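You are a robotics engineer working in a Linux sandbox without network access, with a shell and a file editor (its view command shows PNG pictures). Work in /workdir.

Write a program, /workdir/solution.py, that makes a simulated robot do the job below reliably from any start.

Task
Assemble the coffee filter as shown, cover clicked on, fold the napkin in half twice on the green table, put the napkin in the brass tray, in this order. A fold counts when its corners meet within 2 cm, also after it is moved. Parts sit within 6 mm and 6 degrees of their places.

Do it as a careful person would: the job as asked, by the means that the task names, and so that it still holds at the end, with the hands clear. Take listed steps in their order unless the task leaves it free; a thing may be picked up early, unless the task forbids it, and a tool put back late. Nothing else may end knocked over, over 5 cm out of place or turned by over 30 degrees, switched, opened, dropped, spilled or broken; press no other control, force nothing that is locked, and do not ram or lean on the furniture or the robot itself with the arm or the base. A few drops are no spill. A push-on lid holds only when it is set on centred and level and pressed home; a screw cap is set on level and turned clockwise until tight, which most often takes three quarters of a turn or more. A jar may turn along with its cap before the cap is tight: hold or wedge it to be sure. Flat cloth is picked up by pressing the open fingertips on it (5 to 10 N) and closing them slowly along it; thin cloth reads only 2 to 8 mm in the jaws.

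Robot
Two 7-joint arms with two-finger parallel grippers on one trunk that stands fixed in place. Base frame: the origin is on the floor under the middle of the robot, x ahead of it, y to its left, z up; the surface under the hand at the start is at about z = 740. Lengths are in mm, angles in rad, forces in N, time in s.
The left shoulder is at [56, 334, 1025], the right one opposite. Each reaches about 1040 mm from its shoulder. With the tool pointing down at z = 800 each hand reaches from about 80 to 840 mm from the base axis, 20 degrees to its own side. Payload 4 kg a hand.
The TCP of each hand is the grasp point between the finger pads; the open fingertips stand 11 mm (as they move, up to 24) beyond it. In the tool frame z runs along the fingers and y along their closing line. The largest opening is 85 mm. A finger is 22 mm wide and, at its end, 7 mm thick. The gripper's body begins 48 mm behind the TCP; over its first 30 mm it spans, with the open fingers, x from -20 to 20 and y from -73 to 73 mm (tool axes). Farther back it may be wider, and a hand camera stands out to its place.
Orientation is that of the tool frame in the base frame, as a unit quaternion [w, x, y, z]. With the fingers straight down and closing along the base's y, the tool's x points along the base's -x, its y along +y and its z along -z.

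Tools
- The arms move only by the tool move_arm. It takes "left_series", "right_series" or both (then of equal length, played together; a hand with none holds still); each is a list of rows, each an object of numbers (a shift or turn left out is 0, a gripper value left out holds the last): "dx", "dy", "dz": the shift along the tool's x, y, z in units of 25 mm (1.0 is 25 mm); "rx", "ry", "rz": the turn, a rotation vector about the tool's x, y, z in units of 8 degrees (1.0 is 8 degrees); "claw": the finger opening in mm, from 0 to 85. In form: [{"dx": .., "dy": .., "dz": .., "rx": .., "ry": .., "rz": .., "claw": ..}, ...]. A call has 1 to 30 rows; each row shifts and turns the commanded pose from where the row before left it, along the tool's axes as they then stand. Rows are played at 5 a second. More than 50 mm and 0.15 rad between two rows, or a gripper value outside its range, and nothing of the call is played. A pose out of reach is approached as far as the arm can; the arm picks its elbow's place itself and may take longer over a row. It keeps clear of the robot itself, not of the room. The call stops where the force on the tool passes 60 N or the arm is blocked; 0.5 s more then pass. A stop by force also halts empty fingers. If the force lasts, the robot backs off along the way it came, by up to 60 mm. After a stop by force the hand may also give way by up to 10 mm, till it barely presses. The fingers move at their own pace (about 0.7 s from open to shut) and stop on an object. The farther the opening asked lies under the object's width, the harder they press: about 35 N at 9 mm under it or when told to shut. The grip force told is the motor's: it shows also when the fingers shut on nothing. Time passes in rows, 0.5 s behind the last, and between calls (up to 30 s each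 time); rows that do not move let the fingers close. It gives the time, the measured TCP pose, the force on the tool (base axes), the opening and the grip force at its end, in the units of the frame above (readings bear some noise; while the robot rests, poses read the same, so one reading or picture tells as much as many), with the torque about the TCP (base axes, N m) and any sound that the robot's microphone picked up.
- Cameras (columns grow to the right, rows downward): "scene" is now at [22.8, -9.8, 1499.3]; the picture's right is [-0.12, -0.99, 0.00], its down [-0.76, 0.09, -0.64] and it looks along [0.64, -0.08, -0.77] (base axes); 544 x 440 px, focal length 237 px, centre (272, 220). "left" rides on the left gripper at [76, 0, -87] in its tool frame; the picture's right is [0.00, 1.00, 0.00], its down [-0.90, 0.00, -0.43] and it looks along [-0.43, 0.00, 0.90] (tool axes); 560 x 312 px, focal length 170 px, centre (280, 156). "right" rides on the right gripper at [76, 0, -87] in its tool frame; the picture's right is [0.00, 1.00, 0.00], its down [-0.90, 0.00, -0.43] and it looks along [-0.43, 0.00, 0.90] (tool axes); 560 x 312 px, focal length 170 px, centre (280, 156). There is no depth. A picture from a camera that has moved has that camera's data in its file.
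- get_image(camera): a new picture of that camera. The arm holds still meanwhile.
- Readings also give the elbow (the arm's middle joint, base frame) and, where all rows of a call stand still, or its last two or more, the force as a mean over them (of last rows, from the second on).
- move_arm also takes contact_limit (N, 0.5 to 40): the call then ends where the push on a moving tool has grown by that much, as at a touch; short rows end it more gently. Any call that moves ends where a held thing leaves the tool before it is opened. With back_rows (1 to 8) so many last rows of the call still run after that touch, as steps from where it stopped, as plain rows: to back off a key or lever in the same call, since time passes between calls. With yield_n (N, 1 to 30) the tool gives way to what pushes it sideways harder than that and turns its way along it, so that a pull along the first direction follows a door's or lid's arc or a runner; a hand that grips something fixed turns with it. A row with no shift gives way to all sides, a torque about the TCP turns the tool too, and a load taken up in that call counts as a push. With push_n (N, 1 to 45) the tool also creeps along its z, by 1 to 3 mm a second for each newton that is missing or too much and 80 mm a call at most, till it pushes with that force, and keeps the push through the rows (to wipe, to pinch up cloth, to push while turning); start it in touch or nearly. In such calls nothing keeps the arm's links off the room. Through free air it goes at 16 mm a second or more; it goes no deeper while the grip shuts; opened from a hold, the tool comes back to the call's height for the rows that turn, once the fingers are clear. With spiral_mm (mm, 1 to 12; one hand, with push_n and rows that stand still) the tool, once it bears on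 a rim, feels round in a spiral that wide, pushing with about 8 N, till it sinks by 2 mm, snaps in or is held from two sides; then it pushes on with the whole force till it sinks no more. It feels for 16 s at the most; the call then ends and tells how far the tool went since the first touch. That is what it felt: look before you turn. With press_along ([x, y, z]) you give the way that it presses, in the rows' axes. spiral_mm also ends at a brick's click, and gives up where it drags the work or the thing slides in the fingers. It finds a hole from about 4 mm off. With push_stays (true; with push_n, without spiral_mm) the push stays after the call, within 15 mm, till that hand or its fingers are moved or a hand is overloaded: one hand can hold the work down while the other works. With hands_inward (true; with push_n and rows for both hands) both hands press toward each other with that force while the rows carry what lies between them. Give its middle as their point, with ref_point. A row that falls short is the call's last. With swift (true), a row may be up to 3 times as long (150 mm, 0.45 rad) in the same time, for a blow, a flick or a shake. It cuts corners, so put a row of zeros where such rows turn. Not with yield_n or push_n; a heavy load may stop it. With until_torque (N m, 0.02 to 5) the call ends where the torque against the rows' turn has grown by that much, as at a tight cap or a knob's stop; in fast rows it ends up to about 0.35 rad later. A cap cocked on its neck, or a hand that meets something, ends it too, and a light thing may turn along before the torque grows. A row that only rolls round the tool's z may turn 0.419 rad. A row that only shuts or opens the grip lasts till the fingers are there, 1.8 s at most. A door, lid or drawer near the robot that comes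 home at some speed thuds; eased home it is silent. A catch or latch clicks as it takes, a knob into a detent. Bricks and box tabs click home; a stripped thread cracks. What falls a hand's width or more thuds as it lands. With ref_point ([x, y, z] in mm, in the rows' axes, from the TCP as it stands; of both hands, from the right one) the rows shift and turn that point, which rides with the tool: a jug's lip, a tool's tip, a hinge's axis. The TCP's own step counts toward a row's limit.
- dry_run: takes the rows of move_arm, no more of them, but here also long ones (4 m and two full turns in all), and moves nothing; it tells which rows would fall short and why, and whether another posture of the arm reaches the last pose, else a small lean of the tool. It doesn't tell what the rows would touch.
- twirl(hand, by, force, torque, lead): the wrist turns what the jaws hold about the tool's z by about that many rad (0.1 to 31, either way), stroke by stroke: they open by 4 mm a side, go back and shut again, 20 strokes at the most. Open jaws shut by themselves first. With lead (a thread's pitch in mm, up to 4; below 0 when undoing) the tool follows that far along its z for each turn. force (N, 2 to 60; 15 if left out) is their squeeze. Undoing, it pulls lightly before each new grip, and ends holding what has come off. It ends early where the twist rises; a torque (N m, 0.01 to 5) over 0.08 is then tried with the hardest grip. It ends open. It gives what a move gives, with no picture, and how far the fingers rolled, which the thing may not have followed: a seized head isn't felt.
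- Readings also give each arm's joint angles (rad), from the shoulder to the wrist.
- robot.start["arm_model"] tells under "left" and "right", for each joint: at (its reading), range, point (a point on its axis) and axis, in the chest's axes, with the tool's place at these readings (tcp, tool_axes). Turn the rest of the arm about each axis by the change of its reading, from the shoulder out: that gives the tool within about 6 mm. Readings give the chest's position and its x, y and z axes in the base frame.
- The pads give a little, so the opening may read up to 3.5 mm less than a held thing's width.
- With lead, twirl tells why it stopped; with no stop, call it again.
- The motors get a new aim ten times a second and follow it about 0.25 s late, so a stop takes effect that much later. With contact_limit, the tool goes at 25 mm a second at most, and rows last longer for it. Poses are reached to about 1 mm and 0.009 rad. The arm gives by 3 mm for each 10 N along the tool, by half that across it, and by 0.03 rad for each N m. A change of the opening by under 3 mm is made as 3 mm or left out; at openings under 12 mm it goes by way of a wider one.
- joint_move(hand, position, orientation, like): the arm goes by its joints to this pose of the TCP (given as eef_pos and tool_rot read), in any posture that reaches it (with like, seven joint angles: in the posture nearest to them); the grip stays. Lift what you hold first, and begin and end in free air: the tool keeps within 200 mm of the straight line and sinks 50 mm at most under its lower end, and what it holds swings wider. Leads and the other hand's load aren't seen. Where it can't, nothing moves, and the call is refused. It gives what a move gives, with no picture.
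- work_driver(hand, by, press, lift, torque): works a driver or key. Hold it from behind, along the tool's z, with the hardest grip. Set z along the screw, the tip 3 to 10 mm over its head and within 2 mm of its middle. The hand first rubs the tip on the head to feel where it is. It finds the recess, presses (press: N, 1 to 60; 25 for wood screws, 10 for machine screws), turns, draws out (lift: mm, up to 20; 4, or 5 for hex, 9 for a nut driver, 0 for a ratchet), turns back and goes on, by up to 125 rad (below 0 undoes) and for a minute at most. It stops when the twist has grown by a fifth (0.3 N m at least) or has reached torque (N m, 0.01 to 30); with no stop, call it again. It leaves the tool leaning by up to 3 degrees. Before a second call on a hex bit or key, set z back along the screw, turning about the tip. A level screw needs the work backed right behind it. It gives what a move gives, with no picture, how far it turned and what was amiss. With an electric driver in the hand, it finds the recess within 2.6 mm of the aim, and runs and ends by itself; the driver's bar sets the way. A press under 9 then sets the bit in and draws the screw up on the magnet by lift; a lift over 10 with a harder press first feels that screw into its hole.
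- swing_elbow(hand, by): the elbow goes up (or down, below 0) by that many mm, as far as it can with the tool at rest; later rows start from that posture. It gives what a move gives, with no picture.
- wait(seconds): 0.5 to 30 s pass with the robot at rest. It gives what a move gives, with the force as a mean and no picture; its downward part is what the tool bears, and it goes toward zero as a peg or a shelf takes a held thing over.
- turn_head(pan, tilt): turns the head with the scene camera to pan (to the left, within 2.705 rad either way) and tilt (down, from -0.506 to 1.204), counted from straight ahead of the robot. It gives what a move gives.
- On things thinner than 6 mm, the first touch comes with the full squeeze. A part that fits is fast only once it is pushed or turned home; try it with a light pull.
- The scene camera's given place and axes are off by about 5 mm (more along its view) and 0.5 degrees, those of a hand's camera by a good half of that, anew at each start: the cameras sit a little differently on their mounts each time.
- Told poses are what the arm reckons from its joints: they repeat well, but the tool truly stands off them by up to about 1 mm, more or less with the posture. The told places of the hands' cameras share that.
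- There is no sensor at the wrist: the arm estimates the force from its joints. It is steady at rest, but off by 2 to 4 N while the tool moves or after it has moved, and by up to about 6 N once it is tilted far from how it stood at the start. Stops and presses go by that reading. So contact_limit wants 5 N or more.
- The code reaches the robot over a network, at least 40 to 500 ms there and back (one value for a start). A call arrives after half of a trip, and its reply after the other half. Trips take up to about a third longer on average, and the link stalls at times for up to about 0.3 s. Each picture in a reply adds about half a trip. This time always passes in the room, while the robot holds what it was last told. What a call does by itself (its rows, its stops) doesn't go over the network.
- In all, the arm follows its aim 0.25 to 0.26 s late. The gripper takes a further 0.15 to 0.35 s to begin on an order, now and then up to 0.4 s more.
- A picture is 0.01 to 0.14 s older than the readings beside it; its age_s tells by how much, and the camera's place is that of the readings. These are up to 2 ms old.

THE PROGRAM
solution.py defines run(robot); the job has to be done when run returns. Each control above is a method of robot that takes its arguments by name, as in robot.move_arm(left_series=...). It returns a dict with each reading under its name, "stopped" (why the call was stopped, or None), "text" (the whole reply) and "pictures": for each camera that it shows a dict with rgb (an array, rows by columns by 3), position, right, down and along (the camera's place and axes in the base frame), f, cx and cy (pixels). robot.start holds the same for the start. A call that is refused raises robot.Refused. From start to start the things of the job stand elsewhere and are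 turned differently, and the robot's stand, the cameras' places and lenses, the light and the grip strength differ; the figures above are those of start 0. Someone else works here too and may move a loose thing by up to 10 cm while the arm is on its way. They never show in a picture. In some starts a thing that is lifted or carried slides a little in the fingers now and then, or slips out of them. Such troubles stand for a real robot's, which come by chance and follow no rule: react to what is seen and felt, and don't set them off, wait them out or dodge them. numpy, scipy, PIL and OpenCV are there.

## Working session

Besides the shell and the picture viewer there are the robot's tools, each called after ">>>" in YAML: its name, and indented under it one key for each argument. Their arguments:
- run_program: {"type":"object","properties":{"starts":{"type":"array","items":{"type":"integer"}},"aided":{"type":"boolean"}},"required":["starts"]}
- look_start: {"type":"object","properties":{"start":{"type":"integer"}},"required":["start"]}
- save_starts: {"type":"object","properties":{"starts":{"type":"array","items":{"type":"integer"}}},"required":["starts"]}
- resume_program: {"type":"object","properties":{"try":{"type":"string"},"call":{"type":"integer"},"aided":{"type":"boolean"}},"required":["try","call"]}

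Start 0 reads:
time: 0.0
left_eef_pos: [525.2, 343.2, 975.8]
left_tool_rot: [0.0, -0.001, 1.0, 0.0]
left_force: [0.0, 0.0, 0.0]
left_torque: [0.0, 0.0, 0.0]
left_grip_width: 85.3
left_grip_force: 0.2
left_joint angles: [-0.73, 0.852, -1.408, 1.511, 0.841, 1.487, 2.45]
left_elbow: [285.8, 546.0, 1305.9]
right_eef_pos: [522.9, -145.9, 989.1]
right_tool_rot: [0.0, -0.001, 1.0, 0.0]
right_force: [0.0, 0.0, 0.0]
right_torque: [0.0, 0.0, 0.0]
right_grip_width: 85.3
right_grip_force: 0.0
right_joint angles: [0.028, 0.565, -0.593, 1.375, 0.316, 1.297, 2.51]
right_elbow: [282.1, -329.9, 1382.2]
chest position: [0.1, 0.0, 1024.9]
chest axes: [[1.0, 0.0004, 0.0], [-0.0004, 1.0, 0.0], [0.0, 0.0, 1.0]]
head pan, tilt: [-0.124, 0.871]
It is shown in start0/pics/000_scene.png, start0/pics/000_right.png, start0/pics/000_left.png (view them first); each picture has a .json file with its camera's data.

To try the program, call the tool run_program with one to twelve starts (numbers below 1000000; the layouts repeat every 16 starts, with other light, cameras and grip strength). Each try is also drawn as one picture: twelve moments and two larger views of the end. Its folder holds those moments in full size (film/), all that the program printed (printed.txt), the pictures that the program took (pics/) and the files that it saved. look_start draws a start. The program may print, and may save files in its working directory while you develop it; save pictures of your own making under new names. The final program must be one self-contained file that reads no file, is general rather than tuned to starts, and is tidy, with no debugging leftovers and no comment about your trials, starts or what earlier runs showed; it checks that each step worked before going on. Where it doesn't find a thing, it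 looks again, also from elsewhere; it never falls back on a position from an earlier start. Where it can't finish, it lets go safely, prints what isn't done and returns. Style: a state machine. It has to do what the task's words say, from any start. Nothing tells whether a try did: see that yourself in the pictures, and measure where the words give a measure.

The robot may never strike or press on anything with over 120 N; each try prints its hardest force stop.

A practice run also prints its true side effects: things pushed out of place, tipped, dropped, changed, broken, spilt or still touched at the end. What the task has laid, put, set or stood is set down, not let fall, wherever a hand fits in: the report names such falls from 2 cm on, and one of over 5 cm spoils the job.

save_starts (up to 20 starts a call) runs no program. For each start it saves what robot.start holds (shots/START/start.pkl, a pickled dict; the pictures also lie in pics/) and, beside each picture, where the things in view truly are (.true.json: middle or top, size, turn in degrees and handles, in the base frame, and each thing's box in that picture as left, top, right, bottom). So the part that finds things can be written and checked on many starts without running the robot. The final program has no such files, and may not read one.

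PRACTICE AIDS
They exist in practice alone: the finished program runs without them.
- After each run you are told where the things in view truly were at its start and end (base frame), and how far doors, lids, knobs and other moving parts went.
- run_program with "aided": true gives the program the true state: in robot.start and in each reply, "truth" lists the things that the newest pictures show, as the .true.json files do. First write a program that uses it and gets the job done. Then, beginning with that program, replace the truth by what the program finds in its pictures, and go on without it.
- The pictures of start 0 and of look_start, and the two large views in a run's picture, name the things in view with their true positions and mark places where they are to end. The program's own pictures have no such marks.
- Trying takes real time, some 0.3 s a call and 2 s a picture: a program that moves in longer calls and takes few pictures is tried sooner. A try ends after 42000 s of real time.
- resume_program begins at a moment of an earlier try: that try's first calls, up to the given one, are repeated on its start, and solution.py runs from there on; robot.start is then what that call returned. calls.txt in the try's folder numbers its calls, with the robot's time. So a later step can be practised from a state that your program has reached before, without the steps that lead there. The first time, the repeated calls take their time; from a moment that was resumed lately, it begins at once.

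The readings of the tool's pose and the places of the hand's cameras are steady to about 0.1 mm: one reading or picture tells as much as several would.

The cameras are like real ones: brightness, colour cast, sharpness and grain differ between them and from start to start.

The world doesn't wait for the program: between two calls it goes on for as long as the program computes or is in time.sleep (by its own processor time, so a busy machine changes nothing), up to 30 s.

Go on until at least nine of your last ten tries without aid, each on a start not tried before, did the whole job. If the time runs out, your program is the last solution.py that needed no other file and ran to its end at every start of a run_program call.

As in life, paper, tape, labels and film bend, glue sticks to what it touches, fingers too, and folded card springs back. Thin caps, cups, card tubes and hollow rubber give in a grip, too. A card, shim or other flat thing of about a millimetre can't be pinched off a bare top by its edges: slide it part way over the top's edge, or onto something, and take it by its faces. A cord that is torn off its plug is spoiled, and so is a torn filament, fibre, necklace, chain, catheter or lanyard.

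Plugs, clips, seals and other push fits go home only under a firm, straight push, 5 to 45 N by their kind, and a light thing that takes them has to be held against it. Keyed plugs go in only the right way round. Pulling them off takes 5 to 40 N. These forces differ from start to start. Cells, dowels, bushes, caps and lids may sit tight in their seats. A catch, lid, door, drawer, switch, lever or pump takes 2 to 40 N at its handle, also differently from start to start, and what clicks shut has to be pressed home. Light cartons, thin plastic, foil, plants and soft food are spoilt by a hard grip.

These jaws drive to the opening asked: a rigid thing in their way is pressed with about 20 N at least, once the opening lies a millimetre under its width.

```bash
cd /workdir; ls -laR . | head -50; cat start0/pics/*.json; nproc; free -g; python3 -c "import cv2, scipy, numpy; print(cv2.__version__, scipy.__version__, numpy.__version__)"
```

```text
.:
total 16
drwxr-xr-x  4 agent agent 4096 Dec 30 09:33 .
drwxr-xr-x 22 root  root  4096 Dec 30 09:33 ..
drwxr-xr-x  2 agent agent 4096 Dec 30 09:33 pics
drwxr-xr-x  3 agent agent 4096 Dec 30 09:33 start0

./pics:
total 8
drwxr-xr-x 2 agent agent 4096 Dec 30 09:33 .
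drwxr-xr-x 4 agent agent 4096 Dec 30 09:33 ..

./start0:
total 12
drwxr-xr-x 3 agent agent 4096 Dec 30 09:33 .
drwxr-xr-x 4 agent agent 4096 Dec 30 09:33 ..
drwxr-xr-x 2 agent agent 4096 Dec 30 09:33 pics

./start0/pics:
total 848
drwxr-xr-x 2 agent agent   4096 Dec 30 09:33 .
drwxr-xr-x 3 agent agent   4096 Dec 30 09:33 ..
-rw-r--r-- 1 agent agent    195 Jan  1  1970 000_left.json
-rw-r--r-- 1 agent agent 237777 Jan  1  1970 000_left.png
-rw-r--r-- 1 agent agent    193 Jan  1  1970 000_right.json
-rw-r--r-- 1 agent agent 232768 Jan  1  1970 000_right.png
-rw-r--r-- 1 agent agent    193 Jan  1  1970 000_scene.json
-rw-r--r-- 1 agent agent 369605 Jan  1  1970 000_scene.png
{"position": [449.0, 342.6, 1063.2], "right": [-0.0012, 1.0, -0.0009], "down": [0.9025, 0.0014, 0.4308], "along": [0.4308, -0.0002, -0.9025], "f": 170.2, "cx": 280.0, "cy": 156.0, "age_s": 0.043}{"position": [446.7, -145.2, 1076.1], "right": [-0.0012, 1.0, -0.0006], "down": [0.9027, 0.0014, 0.4303], "along": [0.4303, -0.0, -0.9027], "f": 170.2, "cx": 280.0, "cy": 156.0, "age_s": 0.047}{"position": [22.8, -9.8, 1499.3], "right": [-0.1231, -0.9924, 0.0], "down": [-0.7592, 0.0942, -0.644], "along": [0.6391, -0.0793, -0.765], "f": 236.9, "cx": 272.0, "cy": 220.0, "age_s": 0.049}2
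               total        used        free      shared  buff/cache   available
Mem:               3           0           3           0           0           3
Swap:              0           0           0
4.12.0 1.16.1 2.3.5
```

View /workdir/start0/pics/000_scene.png

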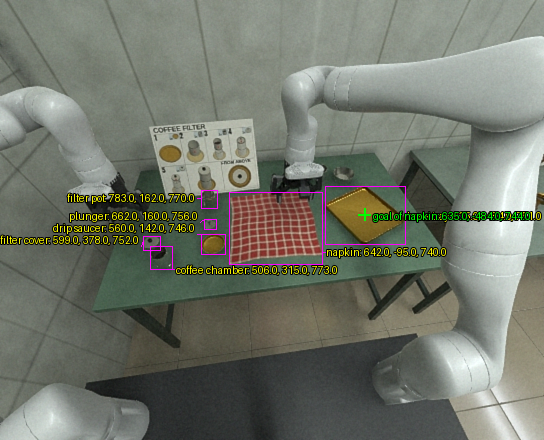

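View /workdir/start0/pics/000_right.png

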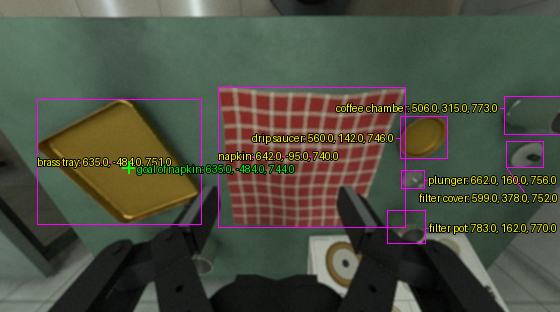

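View /workdir/start0/pics/000_left.png

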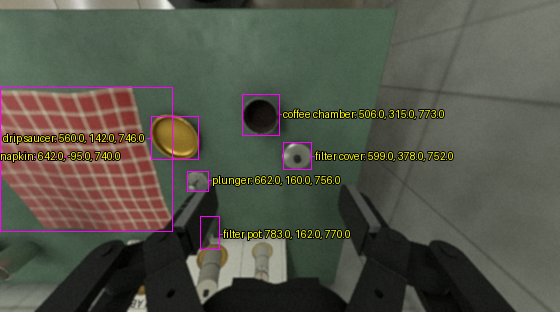

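>>> save_starts:
  starts: [0,1,2,3,4,5,6,7,8,9,10,11,12,13,14,15]

```text
shots/0: start.pkl, pics/000_scene.true.json, pics/000_right.true.json, pics/000_left.true.json
shots/1: start.pkl, pics/000_scene.true.json, pics/000_right.true.json, pics/000_left.true.json
shots/2: start.pkl, pics/000_scene.true.json, pics/000_right.true.json, pics/000_left.true.json
shots/3: start.pkl, pics/000_scene.true.json, pics/000_right.true.json, pics/000_left.true.json
shots/4: start.pkl, pics/000_scene.true.json, pics/000_right.true.json, pics/000_left.true.json
shots/5: start.pkl, pics/000_scene.true.json, pics/000_right.true.json, pics/000_left.true.json
shots/6: start.pkl, pics/000_scene.true.json, pics/000_right.true.json, pics/000_left.true.json
shots/7: start.pkl, pics/000_scene.true.json, pics/000_right.true.json, pics/000_left.true.json
shots/8: start.pkl, pics/000_scene.true.json, pics/000_right.true.json, pics/000_left.true.json
shots/9: start.pkl, pics/000_scene.true.json, pics/000_right.true.json, pics/000_left.true.json
shots/10: start.pkl, pics/000_scene.true.json, pics/000_right.true.json, pics/000_left.true.json
shots/11: start.pkl, pics/000_scene.true.json, pics/000_right.true.json, pics/000_left.true.json
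shots/12: start.pkl, pics/000_scene.true.json, pics/000_right.true.json, pics/000_left.true.json
shots/13: start.pkl, pics/000_scene.true.json, pics/000_right.true.json, pics/000_left.true.json
shots/14: start.pkl, pics/000_scene.true.json, pics/000_right.true.json, pics/000_left.true.json
shots/15: start.pkl, pics/000_scene.true.json, pics/000_right.true.json, pics/000_left.true.json
```

```bash
cd /workdir; ls -R shots/0; cat shots/0/pics/000_scene.true.json; echo; python3 -c "
import pickle
d=pickle.load(open('shots/0/start.pkl','rb'))
for k,v in d.items():
    if k=='pictures':
        for c,p in v.items(): print(c,{a:(b if a!='rgb' else b.shape) for a,b in p.items()})
    else: print(k,repr(v))
"
```

```text
shots/0:
pics
start.pkl

shots/0/pics:
000_left.json
000_left.png
000_left.true.json
000_right.json
000_right.png
000_right.true.json
000_scene.json
000_scene.png
000_scene.true.json
{"time_s": 0.0, "things": [{"name": "drip saucer", "centre": [560.0, 142.0, 746.0], "size": [88.0, 88.0, 12.0], "yaw": -93.0, "tilt": 0, "foot_top_z": [740.0, 752.0], "box": [201, 234, 225, 254]}, {"name": "filter pot", "centre": [783.0, 162.0, 770.0], "size": [54.0, 54.0, 60.0], "yaw": 178.0, "tilt": 0, "foot_top_z": [740.0, 800.0], "box": [201, 190, 217, 208]}, {"name": "coffee chamber", "centre": [506.0, 315.0, 773.0], "size": [54.0, 54.0, 66.0], "yaw": 84.0, "tilt": 0, "foot_top_z": [740.0, 806.0], "box": [150, 246, 172, 269]}, {"name": "plunger", "centre": [662.0, 160.0, 756.0], "size": [46.0, 46.0, 32.0], "yaw": -167.0, "tilt": 0, "foot_top_z": [740.0, 772.0], "box": [204, 219, 216, 229]}, {"name": "filter cover", "centre": [599.0, 378.0, 752.0], "size": [61.0, 61.0, 25.0], "yaw": -34.0, "tilt": 0, "foot_top_z": [740.0, 765.0], "box": [143, 236, 160, 250]}, {"name": "napkin",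 "centre": [642.0, -95.0, 740.0], "corners": [[468.0, 85.0, 741.0], [465.0, -259.0, 741.0], [807.0, -268.0, 741.0], [810.0, 75.0, 741.0]], "top_z": 742.0, "own_corners": [[468.0, 85.0, 741.0], [465.0, -259.0, 741.0], [807.0, -268.0, 741.0], [810.0, 75.0, 741.0]], "lies_open": 1.0, "box": [229, 192, 322, 264]}, {"name": "green table", "top": [713.0, -100.0, 740.0], "size": [1220.0, 685.0], "yaw": -90.0}, {"name": "tray", "top": [635.0, -484.0, 744.0], "size": [234.0, 234.0], "yaw": -67.0}, {"name": "brass tray", "centre": [635.0, -484.0, 751.0], "size": [240.0, 240.0, 22.0], "yaw": -67.0, "tilt": 0, "foot_top_z": [740.0, 762.0], "box": [325, 186, 405, 244]}]}
stopped None
text 'time: 0.0\nleft_eef_pos: [525.2, 343.2, 975.8]\nleft_tool_rot: [0.0, -0.001, 1.0, 0.0]\nleft_force: [0.0, 0.0, 0.0]\nleft_torque: [0.0, 0.0, 0.0]\nleft_grip_width: 85.3\nleft_grip_force: 0.2\nleft_joint angles: [-0.73, 0.852, -1.408, 1.511, 0.841, 1.487, 2.45]\nleft_elbow: [285.8, 546.0, 1305.9]\nright_eef_pos: [522.9, -145.9, 989.1]\nright_tool_rot: [0.0, -0.001, 1.0, 0.0]\nright_force: [0.0, 0.0, 0.0]\nright_torque: [0.0, 0.0, 0.0]\nright_grip_width: 85.3\nright_grip_force: 0.0\nright_joint angles: [0.028, 0.565, -0.593, 1.375, 0.316, 1.297, 2.51]\nright_elbow: [282.1, -329.9, 1382.2]\nchest position: [0.1, 0.0, 1024.9]\nchest axes: [[1.0, 0.0004, 0.0], [-0.0004, 1.0, 0.0], [0.0, 0.0, 1.0]]\nhead pan, tilt: [-0.124, 0.871]'
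time 0.0
left_eef_pos [525.2, 343.2, 975.8]
left_tool_rot [0.0, -0.001, 1.0, 0.0]
left_force [0.0, 0.0, 0.0]
left_torque [0.0, 0.0, 0.0]
left_grip_width 85.3
left_grip_force 0.2
left_joint angles [-0.73, 0.852, -1.408, 1.511, 0.841, 1.487, 2.45]
left_elbow [285.8, 546.0, 1305.9]
right_eef_pos [522.9, -145.9, 989.1]
right_tool_rot [0.0, -0.001, 1.0, 0.0]
right_force [0.0, 0.0, 0.0]
right_torque [0.0, 0.0, 0.0]
right_grip_width 85.3
right_grip_force 0.0
right_joint angles [0.028, 0.565, -0.593, 1.375, 0.316, 1.297, 2.51]
right_elbow [282.1, -329.9, 1382.2]
chest position [0.1, 0.0, 1024.9]
chest axes [[1.0, 0.0004, 0.0], [-0.0004, 1.0, 0.0], [0.0, 0.0, 1.0]]
head pan, tilt [-0.124, 0.871]
scene {'position': array([  22.8,   -9.8, 1499.3]), 'right': array([-0.1231, -0.9924,  0.    ]), 'down': array([-0.7592,  0.0942, -0.644 ]), 'along': array([ 0.6391, -0.0793, -0.765 ]), 'f': 236.9, 'cx': 272.0, 'cy': 220.0, 'age_s': 0.049, 'rgb': (440, 544, 3)}
right {'position': array([ 446.7, -145.2, 1076.1]), 'right': array([-1.2e-03,  1.0e+00, -6.0e-04]), 'down': array([0.9027, 0.0014, 0.4303]), 'along': array([ 0.4303, -0.    , -0.9027]), 'f': 170.2, 'cx': 280.0, 'cy': 156.0, 'age_s': 0.047, 'rgb': (312, 560, 3)}
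left {'position': array([ 449. ,  342.6, 1063.2]), 'right': array([-1.2e-03,  1.0e+00, -9.0e-04]), 'down': array([0.9025, 0.0014, 0.4308]), 'along': array([ 4.308e-01, -2.000e-04, -9.025e-01]), 'f': 170.2, 'cx': 280.0, 'cy': 156.0, 'age_s': 0.043, 'rgb': (312, 560, 3)}
arm_model {'left': {'at': [-0.72885, 0.85242, -1.40796, 1.51093, 0.84107, 1.4872, 2.45097], 'range': [[-3.05433, 3.05433], [-2.19911, 2.19911], [-3.05433, 3.05433], [0.03491, 2.53073], [-3.05433, 3.05433], [-2.04204, 2.04204], [-3.05433, 3.05433]], 'point': [[60.0, 330.0, -128.4], [56.4, 334.0, 0.0], [170.3, 444.2, 138.5], [286.1, 546.2, 281.7], [444.0, 410.6, 269.2], [525.3, 343.3, 260.5], [525.3, 343.0, 93.0]], 'axis': [[0.0, 0.0, -1.0], [-0.666, 0.746, 0.0], [0.5616, 0.5014, 0.6582], [0.3766, 0.5534, -0.7429], [0.769, -0.6339, -0.0824], [0.636, 0.7717, -0.0001], [0.0007, -0.0007, -1.0]], 'slides': [False, False, False, False, False, False, False], 'tcp': [525.4, 342.9, -49.0], 'tool_axes': [[-1.0, -0.0012, -0.0007], [-0.0012, 1.0, -0.0008], [0.0007, -0.0007, -1.0]]}, 'right': {'at': [0.02758, 0.56479, -0.59271, 1.37549, 0.3166, 1.29591, 2.50926], 'range': [[-3.05433, 3.05433], [-2.19911, 2.19911], [-3.05433, 3.05433], [0.03491, 2.53073], [-3.05433, 3.05433], [-2.04204, 2.04204], [-3.05433, 3.05433]], 'point': [[60.0, -330.0, -128.4], [60.1, -335.4, 0.0], [172.9, -338.6, 177.7], [282.3, -330.3, 357.3], [440.8, -206.4, 302.7], [522.9, -145.9, 273.9], [522.8, -145.8, 106.5]], 'axis': [[0.0, 0.0, 1.0], [-0.0277, 0.9996, 0.0], [-0.535, -0.0148, -0.8447], [-0.4947, 0.816, 0.299], [-0.7757, -0.5697, 0.2714], [-0.5921, 0.8059, -0.0007], [-0.0004, 0.0006, 1.0]], 'slides': [False, False, False, False, False, False, False], 'tcp': [522.9, -145.9, -35.6], 'tool_axes': [[-1.0, -0.0013, -0.0004], [-0.0013, 1.0, -0.0006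], [0.0004, -0.0006, -1.0]]}}
```

```bash
cd /workdir; python3 -c "
import json,pickle
for s in range(16):
    d=pickle.load(open(f'shots/{s}/start.pkl','rb'))
    print('---',s,d['left_eef_pos'],d['right_eef_pos'],d['head pan, tilt'],d['chest position'])
    seen={}
    for c in ['scene','left','right']:
        for t in json.load(open(f'shots/{s}/pics/000_{c}.true.json'))['things']:
            seen[t['name']]=t
    for n,t in seen.items():
        print('  ',n,t.get('centre',t.get('top')),t.get('size'),t.get('yaw'),t.get('corners',''))
"
python3 -c "
from PIL import Image
W=Image.new('RGB',(544*4,440*2))
for k in range(2):
  for i in range(8):
    W.paste(Image.open(f'shots/{k*8+i}/pics/000_scene.png'),(544*(i%4),440*(i//4)))
  W.save(f'pics/all{k}.png')
"
```

```text
--- 0 [525.2, 343.2, 975.8] [522.9, -145.9, 989.1] [-0.124, 0.871] [0.1, 0.0, 1024.9]
   drip saucer [560.0, 142.0, 746.0] [88.0, 88.0, 12.0] -93.0 
   filter pot [783.0, 162.0, 770.0] [54.0, 54.0, 60.0] 178.0 
   coffee chamber [506.0, 315.0, 773.0] [54.0, 54.0, 66.0] 84.0 
   plunger [662.0, 160.0, 756.0] [46.0, 46.0, 32.0] -167.0 
   filter cover [599.0, 378.0, 752.0] [61.0, 61.0, 25.0] -34.0 
   napkin [642.0, -95.0, 740.0] None None [[468.0, 85.0, 741.0], [465.0, -259.0, 741.0], [807.0, -268.0, 741.0], [810.0, 75.0, 741.0]]
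   green table [713.0, -100.0, 740.0] [1220.0, 685.0] -90.0 
   tray [635.0, -484.0, 744.0] [234.0, 234.0] -67.0 
   brass tray [635.0, -484.0, 751.0] [240.0, 240.0, 22.0] -67.0 
--- 1 [480.6, 370.5, 1048.3] [454.1, -69.1, 1072.4] [-0.073, 1.035] [0.2, -0.0, 1024.7]
   drip saucer [499.0, 452.0, 746.0] [88.0, 88.0, 12.0] -81.0 
   filter pot [516.0, 212.0, 770.0] [54.0, 54.0, 60.0] 29.0 
   coffee chamber [422.0, 184.0, 773.0] [54.0, 54.0, 66.0] 107.0 
   plunger [626.0, 241.0, 756.0] [46.0, 46.0, 32.0] 11.0 
   filter cover [482.0, 338.0, 752.0] [61.0, 61.0, 25.0] -74.0 
   napkin [467.0, -62.0, 740.0] None None [[287.0, -222.0, 741.0], [628.0, -239.0, 741.0], [638.0, 104.0, 741.0], [297.0, 121.0, 741.0]]
   green table [613.0, -50.0, 740.0] [1220.0, 685.0] -90.0 
   tray [539.0, -443.0, 744.0] [234.0, 234.0] -86.0 
   leaflet [793.0, 295.0, 873.0] [420.0, 193.0, 265.0] -96.0 
--- 2 [411.2, 532.7, 1085.0] [376.1, -9.6, 1080.5] [0.087, 1.134] [0.2, -0.0, 1024.7]
   drip saucer [511.0, 274.0, 746.0] [88.0, 88.0, 12.0] -9.0 
   filter pot [613.0, 517.0, 770.0] [54.0, 54.0, 60.0] 45.0 
   coffee chamber [336.0, 542.0, 773.0] [54.0, 54.0, 66.0] -177.0 
   plunger [393.0, 302.0, 756.0] [46.0, 46.0, 32.0] -38.0 
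   filter cover [289.0, 309.0, 752.0] [61.0, 61.0, 25.0] 14.0 
   napkin [460.0, 22.0, 740.0] None None [[281.0, 197.0, 741.0], [289.0, -147.0, 741.0], [631.0, -145.0, 741.0], [622.0, 198.0, 741.0]]
   green table [562.0, 50.0, 740.0] [1220.0, 685.0] -90.0 
   tray [393.0, -333.0, 744.0] [234.0, 234.0] -97.0 
--- 3 [473.5, 410.9, 1026.7] [376.0, -4.2, 979.7] [0.073, 0.908] [-0.0, 0.1, 1024.9]
   drip saucer [575.0, 332.0, 746.0] [88.0, 88.0, 12.0] 73.0 
   filter pot [495.0, 528.0, 770.0] [54.0, 54.0, 60.0] -80.0 
   coffee chamber [699.0, 471.0, 773.0] [54.0, 54.0, 66.0] -148.0 
   plunger [458.0, 310.0, 756.0] [46.0, 46.0, 32.0] 103.0 
   filter cover [742.0, 297.0, 752.0] [61.0, 61.0, 25.0] -177.0 
   napkin [619.0, 38.0, 740.0] None None [[437.0, -120.0, 741.0], [778.0, -141.0, 741.0], [793.0, 202.0, 741.0], [452.0, 224.0, 741.0]]
   green table [762.0, 50.0, 740.0] [1220.0, 685.0] -90.0 
   tray [597.0, -323.0, 744.0] [234.0, 234.0] -61.0 
--- 4 [530.0, 334.9, 1015.0] [528.4, -128.2, 1023.0] [0.007, 0.942] [-0.1, 0.0, 1024.8]
   drip saucer [728.0, 240.0, 746.0] [88.0, 88.0, 12.0] 15.0 
   filter pot [697.0, 350.0, 770.0] [54.0, 54.0, 60.0] 158.0 
   coffee chamber [605.0, 407.0, 773.0] [54.0, 54.0, 66.0] -55.0 
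   plunger [426.0, 239.0, 756.0] [46.0, 46.0, 32.0] 177.0 
   filter cover [528.0, 292.0, 752.0] [61.0, 61.0, 25.0] -119.0 
   napkin [609.0, -9.0, 740.0] None None [[415.0, -152.0, 741.0], [754.0, -199.0, 741.0], [794.0, 141.0, 741.0], [456.0, 189.0, 741.0]]
   green table [712.0, 0.0, 740.0] [1220.0, 685.0] -90.0 
   tray [607.0, -335.0, 744.0] [234.0, 234.0] -88.0 
   brass tray [607.0, -335.0, 751.0] [240.0, 240.0, 22.0] -88.0 
   leaflet [914.0, 213.0, 873.0] [420.0, 193.0, 265.0] -94.0 
   coffee beaker [880.0, -250.0, 775.0] [68.0, 68.0, 70.0] 90.0 
--- 5 [455.0, 297.2, 1041.7] [448.5, -103.6, 1042.7] [0.005, 0.86] [-0.1, 0.0, 1024.9]
   drip saucer [714.0, 286.0, 746.0] [88.0, 88.0, 12.0] -125.0 
   filter pot [552.0, 267.0, 770.0] [54.0, 54.0, 60.0] -129.0 
   coffee chamber [763.0, 389.0, 773.0] [54.0, 54.0, 66.0] 90.0 
   plunger [546.0, 520.0, 756.0] [46.0, 46.0, 32.0] 163.0 
   filter cover [564.0, 377.0, 752.0] [61.0, 61.0, 25.0] -5.0 
   napkin [679.0, -12.0, 740.0] None None [[493.0, 155.0, 741.0], [515.0, -188.0, 741.0], [856.0, -172.0, 741.0], [834.0, 170.0, 744.0]]
   green table [763.0, 0.0, 740.0] [1220.0, 685.0] -90.0 
   tray [686.0, -401.0, 744.0] [234.0, 234.0] -76.0 
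--- 6 [336.3, 487.4, 1078.6] [376.2, 0.5, 1044.9] [0.066, 1.059] [0.1, -0.3, 1024.6]
   drip saucer [481.0, 364.0, 746.0] [88.0, 88.0, 12.0] -122.0 
   filter pot [501.0, 481.0, 770.0] [54.0, 54.0, 60.0] -120.0 
   coffee chamber [355.0, 574.0, 773.0] [54.0, 54.0, 66.0] -152.0 
   plunger [338.0, 322.0, 756.0] [46.0, 46.0, 32.0] 61.0 
   filter cover [356.0, 462.0, 752.0] [61.0, 61.0, 25.0] 78.0 
   napkin [458.0, 67.0, 740.0] None None [[258.0, -68.0, 741.0], [594.0, -130.0, 741.0], [650.0, 209.0, 741.0], [314.0, 271.0, 741.0]]
   green table [562.0, 50.0, 740.0] [1220.0, 685.0] -90.0 
   tray [428.0, -334.0, 744.0] [234.0, 234.0] -98.0 
--- 7 [467.2, 615.4, 1047.8] [375.6, 1.0, 1004.4] [0.136, 1.115] [0.1, 0.2, 1024.8]
   drip saucer [467.0, 344.0, 746.0] [88.0, 88.0, 12.0] -108.0 
   filter pot [318.0, 387.0, 770.0] [54.0, 54.0, 60.0] 122.0 
   coffee chamber [621.0, 333.0, 773.0] [54.0, 54.0, 66.0] -146.0 
   plunger [429.0, 522.0, 756.0] [46.0, 46.0, 32.0] 36.0 
   filter cover [625.0, 448.0, 752.0] [61.0, 61.0, 25.0] 146.0 
   napkin [457.0, 80.0, 740.0] None None [[264.0, -64.0, 741.0], [602.0, -110.0, 741.0], [642.0, 231.0, 741.0], [304.0, 277.0, 741.0]]
   green table [612.0, 100.0, 740.0] [1220.0, 685.0] -90.0 
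   tray [561.0, -249.0, 744.0] [234.0, 234.0] -92.0 
   brass tray [561.0, -249.0, 751.0] [240.0, 240.0, 22.0] -92.0 
--- 8 [487.0, 558.3, 1049.1] [376.0, 9.9, 1001.0] [0.15, 1.025] [-0.2, -0.2, 1024.9]
   drip saucer [408.0, 537.0, 746.0] [88.0, 88.0, 12.0] 16.0 
   filter pot [551.0, 475.0, 770.0] [54.0, 54.0, 60.0] -14.0 
   coffee chamber [522.0, 564.0, 773.0] [54.0, 54.0, 66.0] -9.0 
   plunger [649.0, 348.0, 756.0] [46.0, 46.0, 32.0] 141.0 
   filter cover [500.0, 387.0, 752.0] [61.0, 61.0, 25.0] -179.0 
   napkin [522.0, 89.0, 740.0] None None [[325.0, 243.0, 741.0], [370.0, -97.0, 741.0], [710.0, -59.0, 741.0], [664.0, 282.0, 741.0]]
   green table [662.0, 100.0, 740.0] [1220.0, 685.0] -90.0 
   tray [510.0, -294.0, 744.0] [234.0, 234.0] -114.0 
   brass tray [510.0, -294.0, 751.0] [240.0, 240.0, 22.0] -114.0 
   leaflet [847.0, 448.0, 873.0] [420.0, 193.0, 265.0] -94.0 
--- 9 [502.2, 575.5, 1033.0] [376.3, 9.4, 1047.6] [0.082, 1.009] [0.0, -0.0, 1024.6]
   drip saucer [650.0, 302.0, 746.0] [88.0, 88.0, 12.0] 10.0 
   filter pot [634.0, 467.0, 770.0] [54.0, 54.0, 60.0] 102.0 
   coffee chamber [385.0, 354.0, 773.0] [54.0, 54.0, 66.0] 152.0 
   plunger [542.0, 271.0, 756.0] [46.0, 46.0, 32.0] -29.0 
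   filter cover [418.0, 506.0, 752.0] [61.0, 61.0, 25.0] -131.0 
   napkin [555.0, 23.0, 740.0] None None [[371.0, 192.0, 741.0], [389.0, -150.0, 741.0], [730.0, -139.0, 741.0], [712.0, 203.0, 741.0]]
   green table [662.0, 50.0, 740.0] [1220.0, 685.0] -90.0 
   tray [460.0, -294.0, 744.0] [234.0, 234.0] -91.0 
   brass tray [460.0, -294.0, 751.0] [240.0, 240.0, 22.0] -91.0 
   leaflet [832.0, 348.0, 873.0] [420.0, 193.0, 265.0] -89.0 
--- 10 [504.1, 470.6, 991.1] [376.2, 8.1, 1029.0] [0.145, 0.976] [0.0, -0.1, 1024.8]
   drip saucer [602.0, 379.0, 746.0] [88.0, 88.0, 12.0] 86.0 
   filter pot [432.0, 490.0, 770.0] [54.0, 54.0, 60.0] -51.0 
   coffee chamber [543.0, 503.0, 773.0] [54.0, 54.0, 66.0] -120.0 
   plunger [452.0, 400.0, 756.0] [46.0, 46.0, 32.0] -156.0 
   filter cover [714.0, 449.0, 752.0] [61.0, 61.0, 25.0] -106.0 
   napkin [552.0, 74.0, 740.0] None None [[365.0, -77.0, 741.0], [705.0, -110.0, 741.0], [731.0, 232.0, 741.0], [391.0, 265.0, 741.0]]
   green table [712.0, 100.0, 740.0] [1220.0, 685.0] -90.0 
   tray [611.0, -293.0, 744.0] [234.0, 234.0] -112.0 
   leaflet [904.0, 342.0, 873.0] [420.0, 193.0, 265.0] -86.0 
--- 11 [528.3, 481.2, 990.5] [534.3, -100.1, 1014.9] [-0.103, 1.087] [0.1, -0.0, 1024.7]
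   drip saucer [534.0, 221.0, 746.0] [88.0, 88.0, 12.0] -116.0 
   filter pot [665.0, 299.0, 770.0] [54.0, 54.0, 60.0] 151.0 
   coffee chamber [536.0, 412.0, 773.0] [54.0, 54.0, 66.0] -111.0 
   plunger [376.0, 403.0, 756.0] [46.0, 46.0, 32.0] 156.0 
   filter cover [481.0, 330.0, 752.0] [61.0, 61.0, 25.0] 94.0 
   napkin [532.0, -63.0, 740.0] None None [[355.0, -225.0, 741.0], [696.0, -237.0, 741.0], [701.0, 107.0, 741.0], [359.0, 118.0, 741.0]]
   green table [662.0, -50.0, 740.0] [1220.0, 685.0] -90.0 
   tray [555.0, -387.0, 744.0] [234.0, 234.0] -105.0 
   leaflet [835.0, 66.0, 873.0] [420.0, 193.0, 265.0] -86.0 
   brass tray [555.0, -387.0, 751.0] [240.0, 240.0, 22.0] -105.0 
   coffee beaker [830.0, -300.0, 775.0] [68.0, 68.0, 70.0] 90.0 
--- 12 [491.6, 597.2, 1010.0] [374.6, 32.2, 1068.3] [0.073, 1.045] [-0.0, 0.3, 1024.8]
   drip saucer [544.0, 401.0, 746.0] [88.0, 88.0, 12.0] 121.0 
   filter pot [539.0, 513.0, 770.0] [54.0, 54.0, 60.0] 11.0 
   coffee chamber [558.0, 288.0, 773.0] [54.0, 54.0, 66.0] -69.0 
   plunger [417.0, 409.0, 756.0] [46.0, 46.0, 32.0] 37.0 
   filter cover [317.0, 372.0, 752.0] [61.0, 61.0, 25.0] -67.0 
   napkin [442.0, 27.0, 740.0] None None [[257.0, -127.0, 741.0], [598.0, -154.0, 741.0], [619.0, 189.0, 741.0], [278.0, 216.0, 741.0]]
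   green table [562.0, 50.0, 740.0] [1220.0, 685.0] -90.0 
   tray [434.0, -329.0, 744.0] [234.0, 234.0] -89.0 
--- 13 [469.3, 275.9, 1009.0] [524.8, -140.1, 1005.4] [-0.072, 0.942] [-0.1, -0.0, 1024.9]
   drip saucer [486.0, 215.0, 746.0] [88.0, 88.0, 12.0] 154.0 
   filter pot [757.0, 227.0, 770.0] [54.0, 54.0, 60.0] -60.0 
   coffee chamber [591.0, 443.0, 773.0] [54.0, 54.0, 66.0] 85.0 
   plunger [632.0, 279.0, 756.0] [46.0, 46.0, 32.0] -2.0 
   filter cover [461.0, 332.0, 752.0] [61.0, 61.0, 25.0] 127.0 
   napkin [643.0, -51.0, 740.0] None None [[464.0, -212.0, 741.0], [805.0, -227.0, 741.0], [814.0, 116.0, 741.0], [472.0, 131.0, 741.0]]
   green table [713.0, -50.0, 740.0] [1220.0, 685.0] -90.0 
   tray [605.0, -447.0, 744.0] [234.0, 234.0] -120.0 
   brass tray [605.0, -447.0, 751.0] [240.0, 240.0, 22.0] -120.0 
--- 14 [433.6, 564.0, 981.1] [374.7, 34.5, 1033.4] [0.15, 0.984] [0.1, -0.0, 1024.8]
   drip saucer [498.0, 566.0, 746.0] [88.0, 88.0, 12.0] -20.0 
   filter pot [649.0, 536.0, 770.0] [54.0, 54.0, 60.0] -34.0 
   coffee chamber [653.0, 400.0, 773.0] [54.0, 54.0, 66.0] -68.0 
   plunger [473.0, 330.0, 756.0] [46.0, 46.0, 32.0] -6.0 
   filter cover [564.0, 337.0, 752.0] [61.0, 61.0, 25.0] 101.0 
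   napkin [554.0, 88.0, 740.0] None None [[378.0, 266.0, 741.0], [379.0, -78.0, 741.0], [721.0, -84.0, 741.0], [720.0, 260.0, 741.0]]
   green table [712.0, 100.0, 740.0] [1220.0, 685.0] -90.0 
   tray [654.0, -289.0, 744.0] [234.0, 234.0] -104.0 
--- 15 [537.3, 526.6, 1028.9] [375.5, -22.5, 993.8] [0.134, 0.97] [0.2, -0.0, 1024.8]
   drip saucer [699.0, 339.0, 746.0] [88.0, 88.0, 12.0] 49.0 
   filter pot [578.0, 455.0, 770.0] [54.0, 54.0, 60.0] 122.0 
   coffee chamber [642.0, 574.0, 773.0] [54.0, 54.0, 66.0] -42.0 
   plunger [560.0, 369.0, 756.0] [46.0, 46.0, 32.0] -124.0 
   filter cover [530.0, 604.0, 752.0] [61.0, 61.0, 25.0] -88.0 
   napkin [609.0, 79.0, 740.0] None None [[432.0, 255.0, 741.0], [436.0, -88.0, 741.0], [777.0, -91.0, 741.0], [774.0, 252.0, 741.0]]
   green table [712.0, 100.0, 740.0] [1220.0, 685.0] -90.0 
   tray [555.0, -271.0, 744.0] [234.0, 234.0] -100.0 
   brass tray [555.0, -271.0, 751.0] [240.0, 240.0, 22.0] -100.0 
   leaflet [911.0, 380.0, 873.0] [420.0, 193.0, 265.0] -85.0 
```

View /workdir/pics/all0.png

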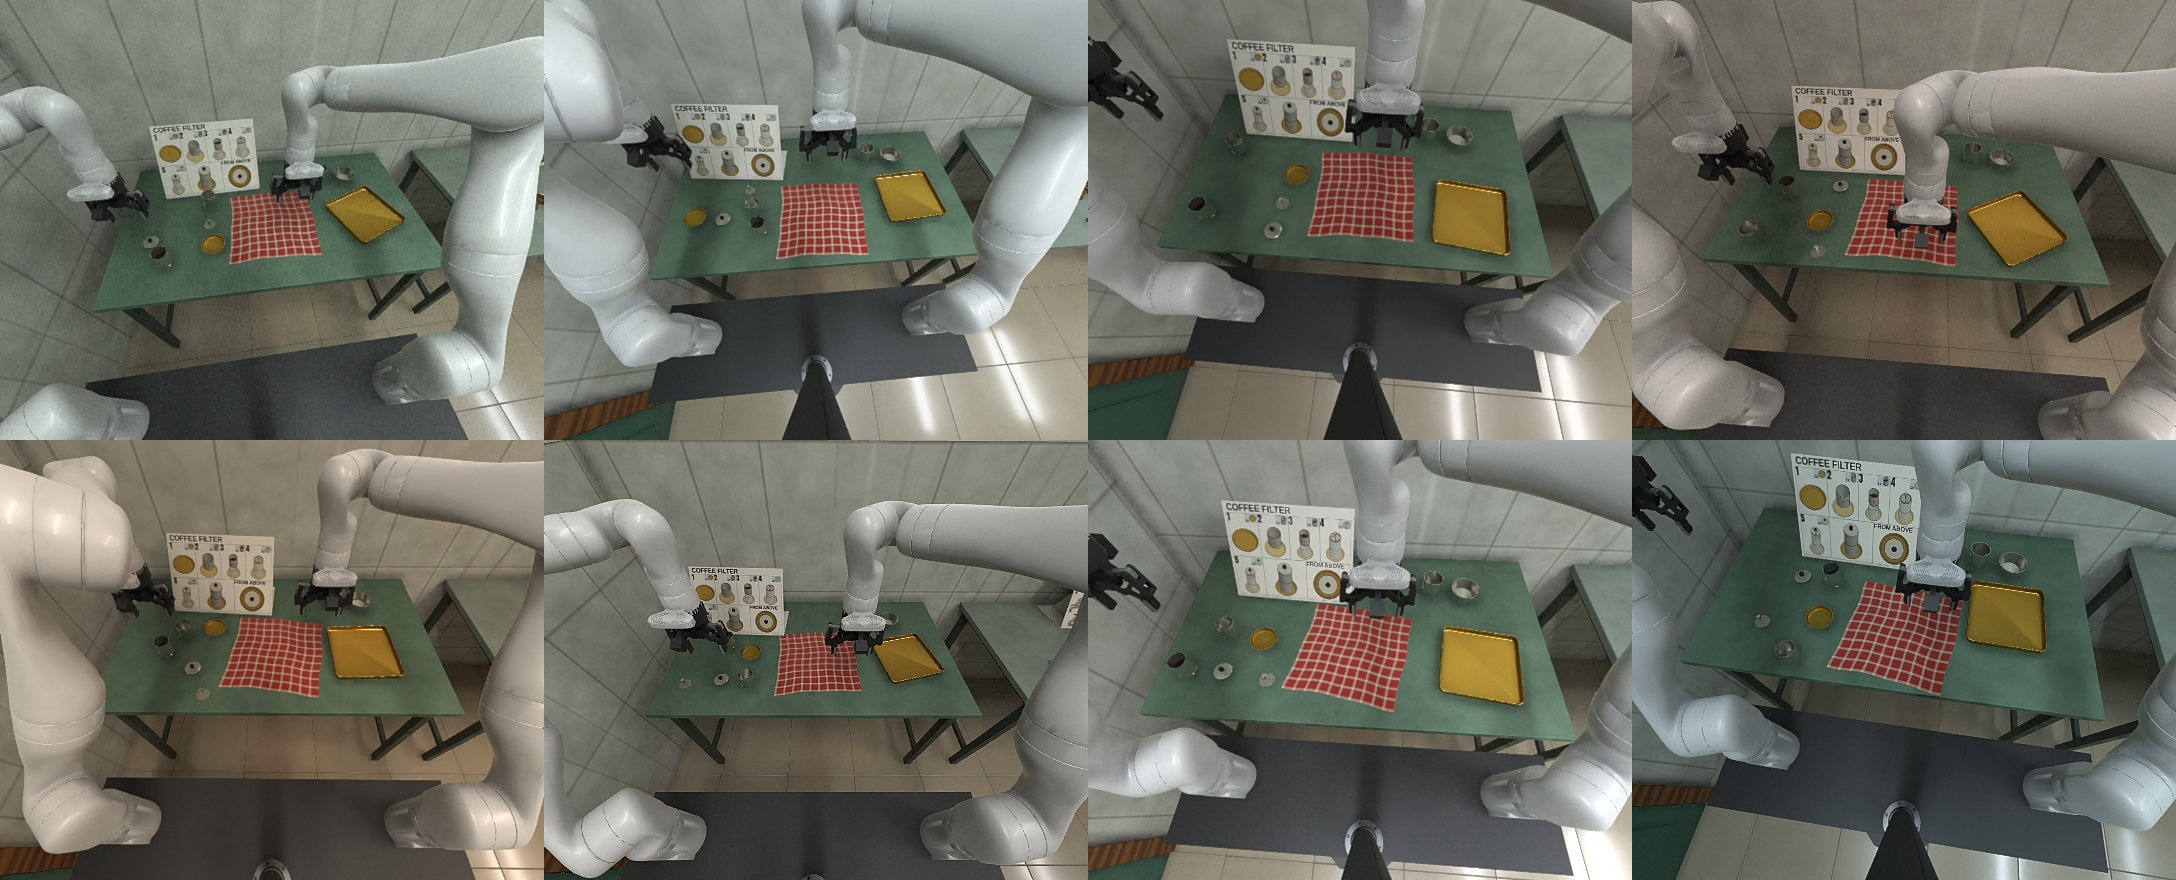

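View /workdir/pics/all1.png

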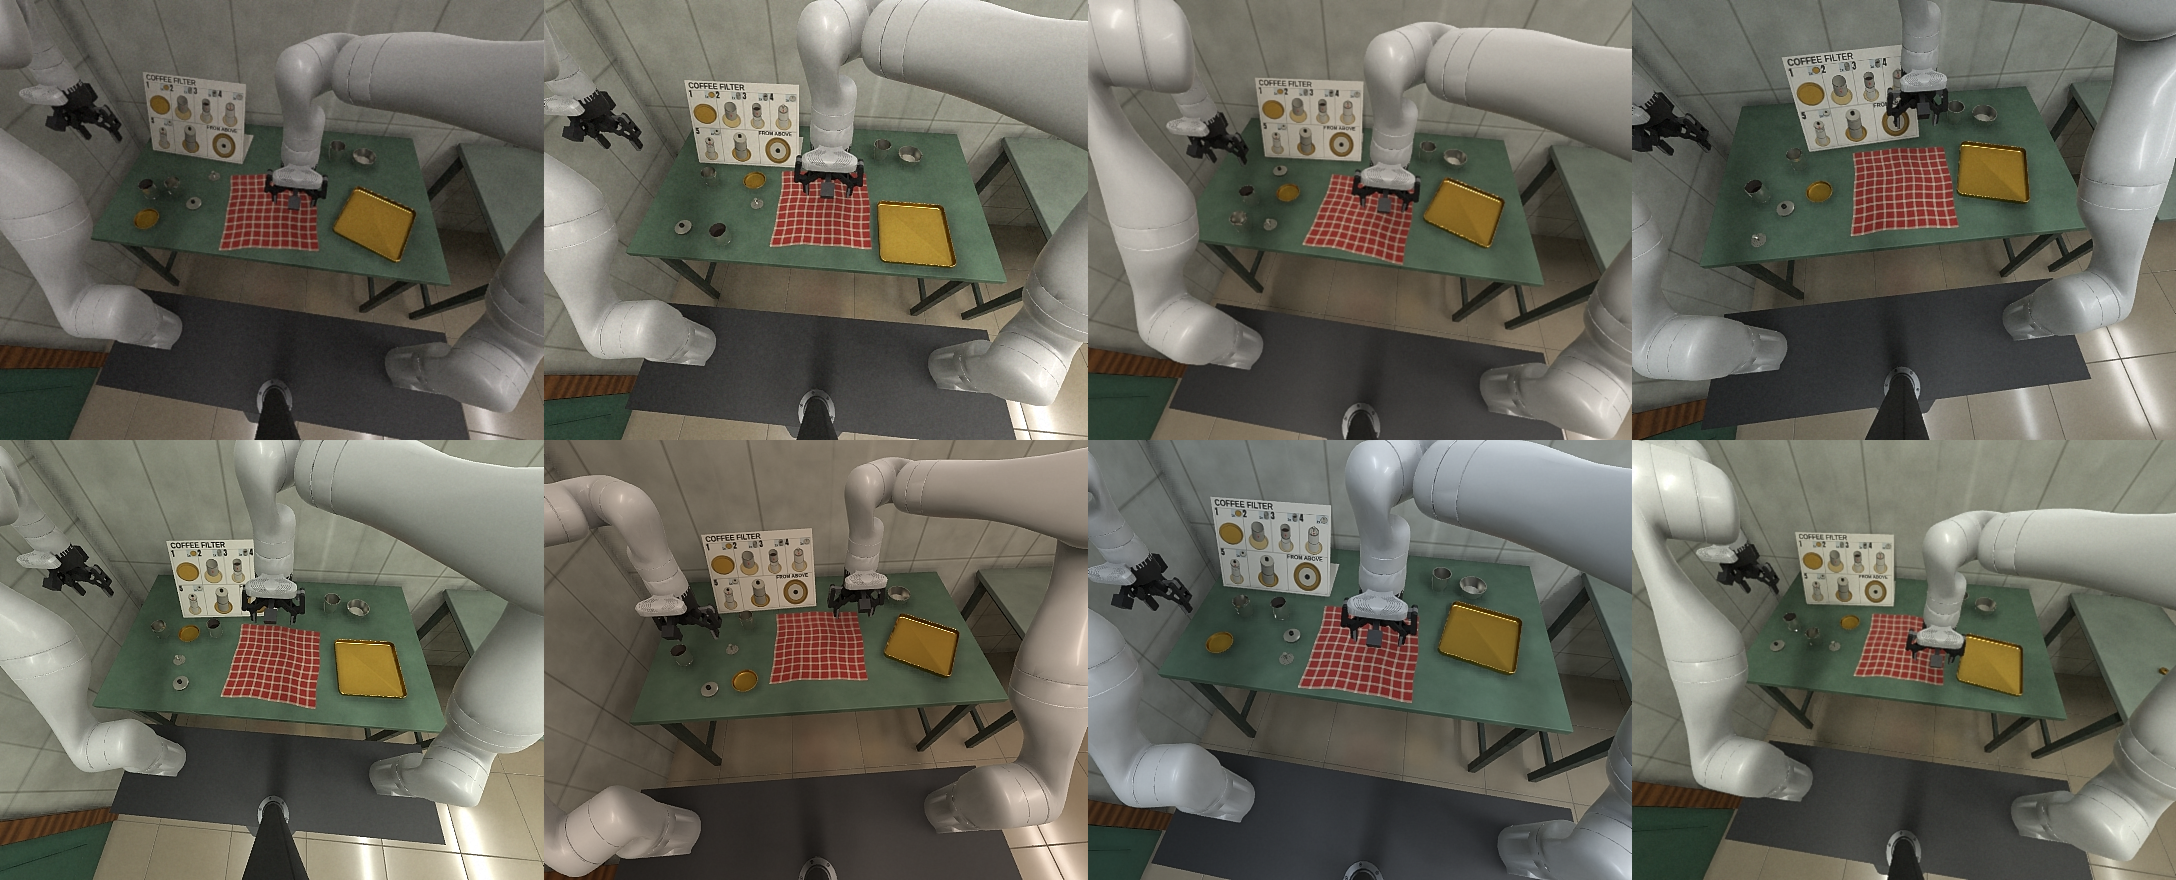

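```bash
mkdir -p /workdir/dev && cd /workdir
cat > dev/lib0.py <<'E'
import numpy as np, cv2, pickle, time
from scipy.spatial.transform import Rotation as Rot

def quat_R(q):
    return Rot.from_quat([q[1], q[2], q[3], q[0]]).as_matrix()
def R_quat(R):
    x, y, z, w = Rot.from_matrix(R).as_quat(); return [w, x, y, z]
DOWN = np.diag([-1., 1., -1.])
def rotz(a): return Rot.from_rotvec([0, 0, a]).as_matrix()
def down(yaw=0., pitch=0., roll=0.):
    return rotz(yaw) @ Rot.from_rotvec([0, -pitch, 0]).as_matrix() @ Rot.from_rotvec([roll, 0, 0]).as_matrix() @ DOWN

class Bot:
    def __init__(s, robot):
        s.r = robot; s.last = robot.start; s.n = 0
        s.truth = {}
        s.note(robot.start)
    def note(s, rep):
        if 'left_eef_pos' in rep: s.last = rep
        tr = rep.get('truth')
        if tr:
            if isinstance(tr, dict): tr = tr.get('things', tr)
            for t in tr: s.truth[t['name']] = t
        return rep
    def pose(s, h):
        return np.array(s.last[h + '_eef_pos'], float), quat_R(s.last[h + '_tool_rot'])
    def rows(s, h, way, step=40., turn=0.13):
        p, R = s.pose(h); out = []
        for w in way:
            p1 = np.array(w[0], float); R1 = R if w[1] is None else w[1]
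            rv = Rot.from_matrix(R.T @ R1).as_rotvec()
            n = max(1, int(np.ceil(max(np.linalg.norm(p1 - p) / step, np.linalg.norm(rv) / turn))))
            d = (p1 - p) / n; dR = Rot.from_rotvec(rv / n).as_matrix()
            for i in range(n):
                t = R.T @ d / 25.; r = rv / n / np.radians(8)
                row = dict(dx=t[0], dy=t[1], dz=t[2], rx=r[0], ry=r[1], rz=r[2])
                row = {k: float(v) for k, v in row.items()}
                if len(w) > 2 and w[2] is not None: row['claw'] = float(w[2])
                out.append(row); R = R @ dR
            p = p1; R = R1
        return out
    def go(s, h, p, R=None, claw=None, step=40., **kw):
        rows = s.rows(h, [(p, R, claw)], step)
        for i in range(0, len(rows), 30):
            rep = s.note(s.r.move_arm(**{h + '_series': rows[i:i + 30]}, **kw))
            if rep['stopped']: print('stopped', rep['stopped']); break
        q, _ = s.pose(h)
        print(h, 'go', np.round(p, 1), '->', q, 'F', rep[h + '_force'], 'w', rep[h + '_grip_width'], 't', rep['time'], list(rep.get('pictures', {})))
        return rep
    def pic(s, cam, name):
        rep = s.note(s.r.get_image(camera=cam)); p = rep['pictures'][cam]
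        pickle.dump(dict(pic=p, truth=dict(s.truth), last={k: v for k, v in s.last.items() if k not in ('pictures', 'left', 'right', 'scene')}), open(name + '.pkl', 'wb'))
        cv2.imwrite(name + '.png', p['rgb'][..., ::-1]); return p
E
cat > dev/e1.py <<'E'
CAM = np.array([76., 0, -87])
def run(robot):
    b = Bot(robot)
    print(robot.start.get('truth'))
    T = b.truth
    # leaflet
    L = np.array([914., 213, 873])
    for i, (dy, z) in enumerate([(100, 930), (-80, 930), (100, 860), (-80,860)]):
        R = down(0, np.radians(45))
        cam = np.array([690, L[1] + dy, z + 60])
        rep = b.go('left', cam - R @ CAM, R)
        if i == 0: print(rep['text'], rep.keys())
        b.pic('left', f'leaf{i}')
    b.go('left', [600, 300, 950], down())
    for n in ['drip saucer', 'filter pot', 'coffee chamber', 'plunger', 'filter cover']:
        c = np.array(T[n]['centre']); top = T[n]['foot_top_z'][1]
        b.go('left', [c[0], c[1], 880], down())
        b.pic('left', n.split()[-1] + '_a')
        b.go('left', [c[0], c[1], top + 22], down())
        b.pic('left', n.split()[-1] + '_b')
        b.go('left', [c[0], c[1], 880], down())
E
cat dev/lib0.py dev/e1.py > solution.py
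```

```text
(no output)
```

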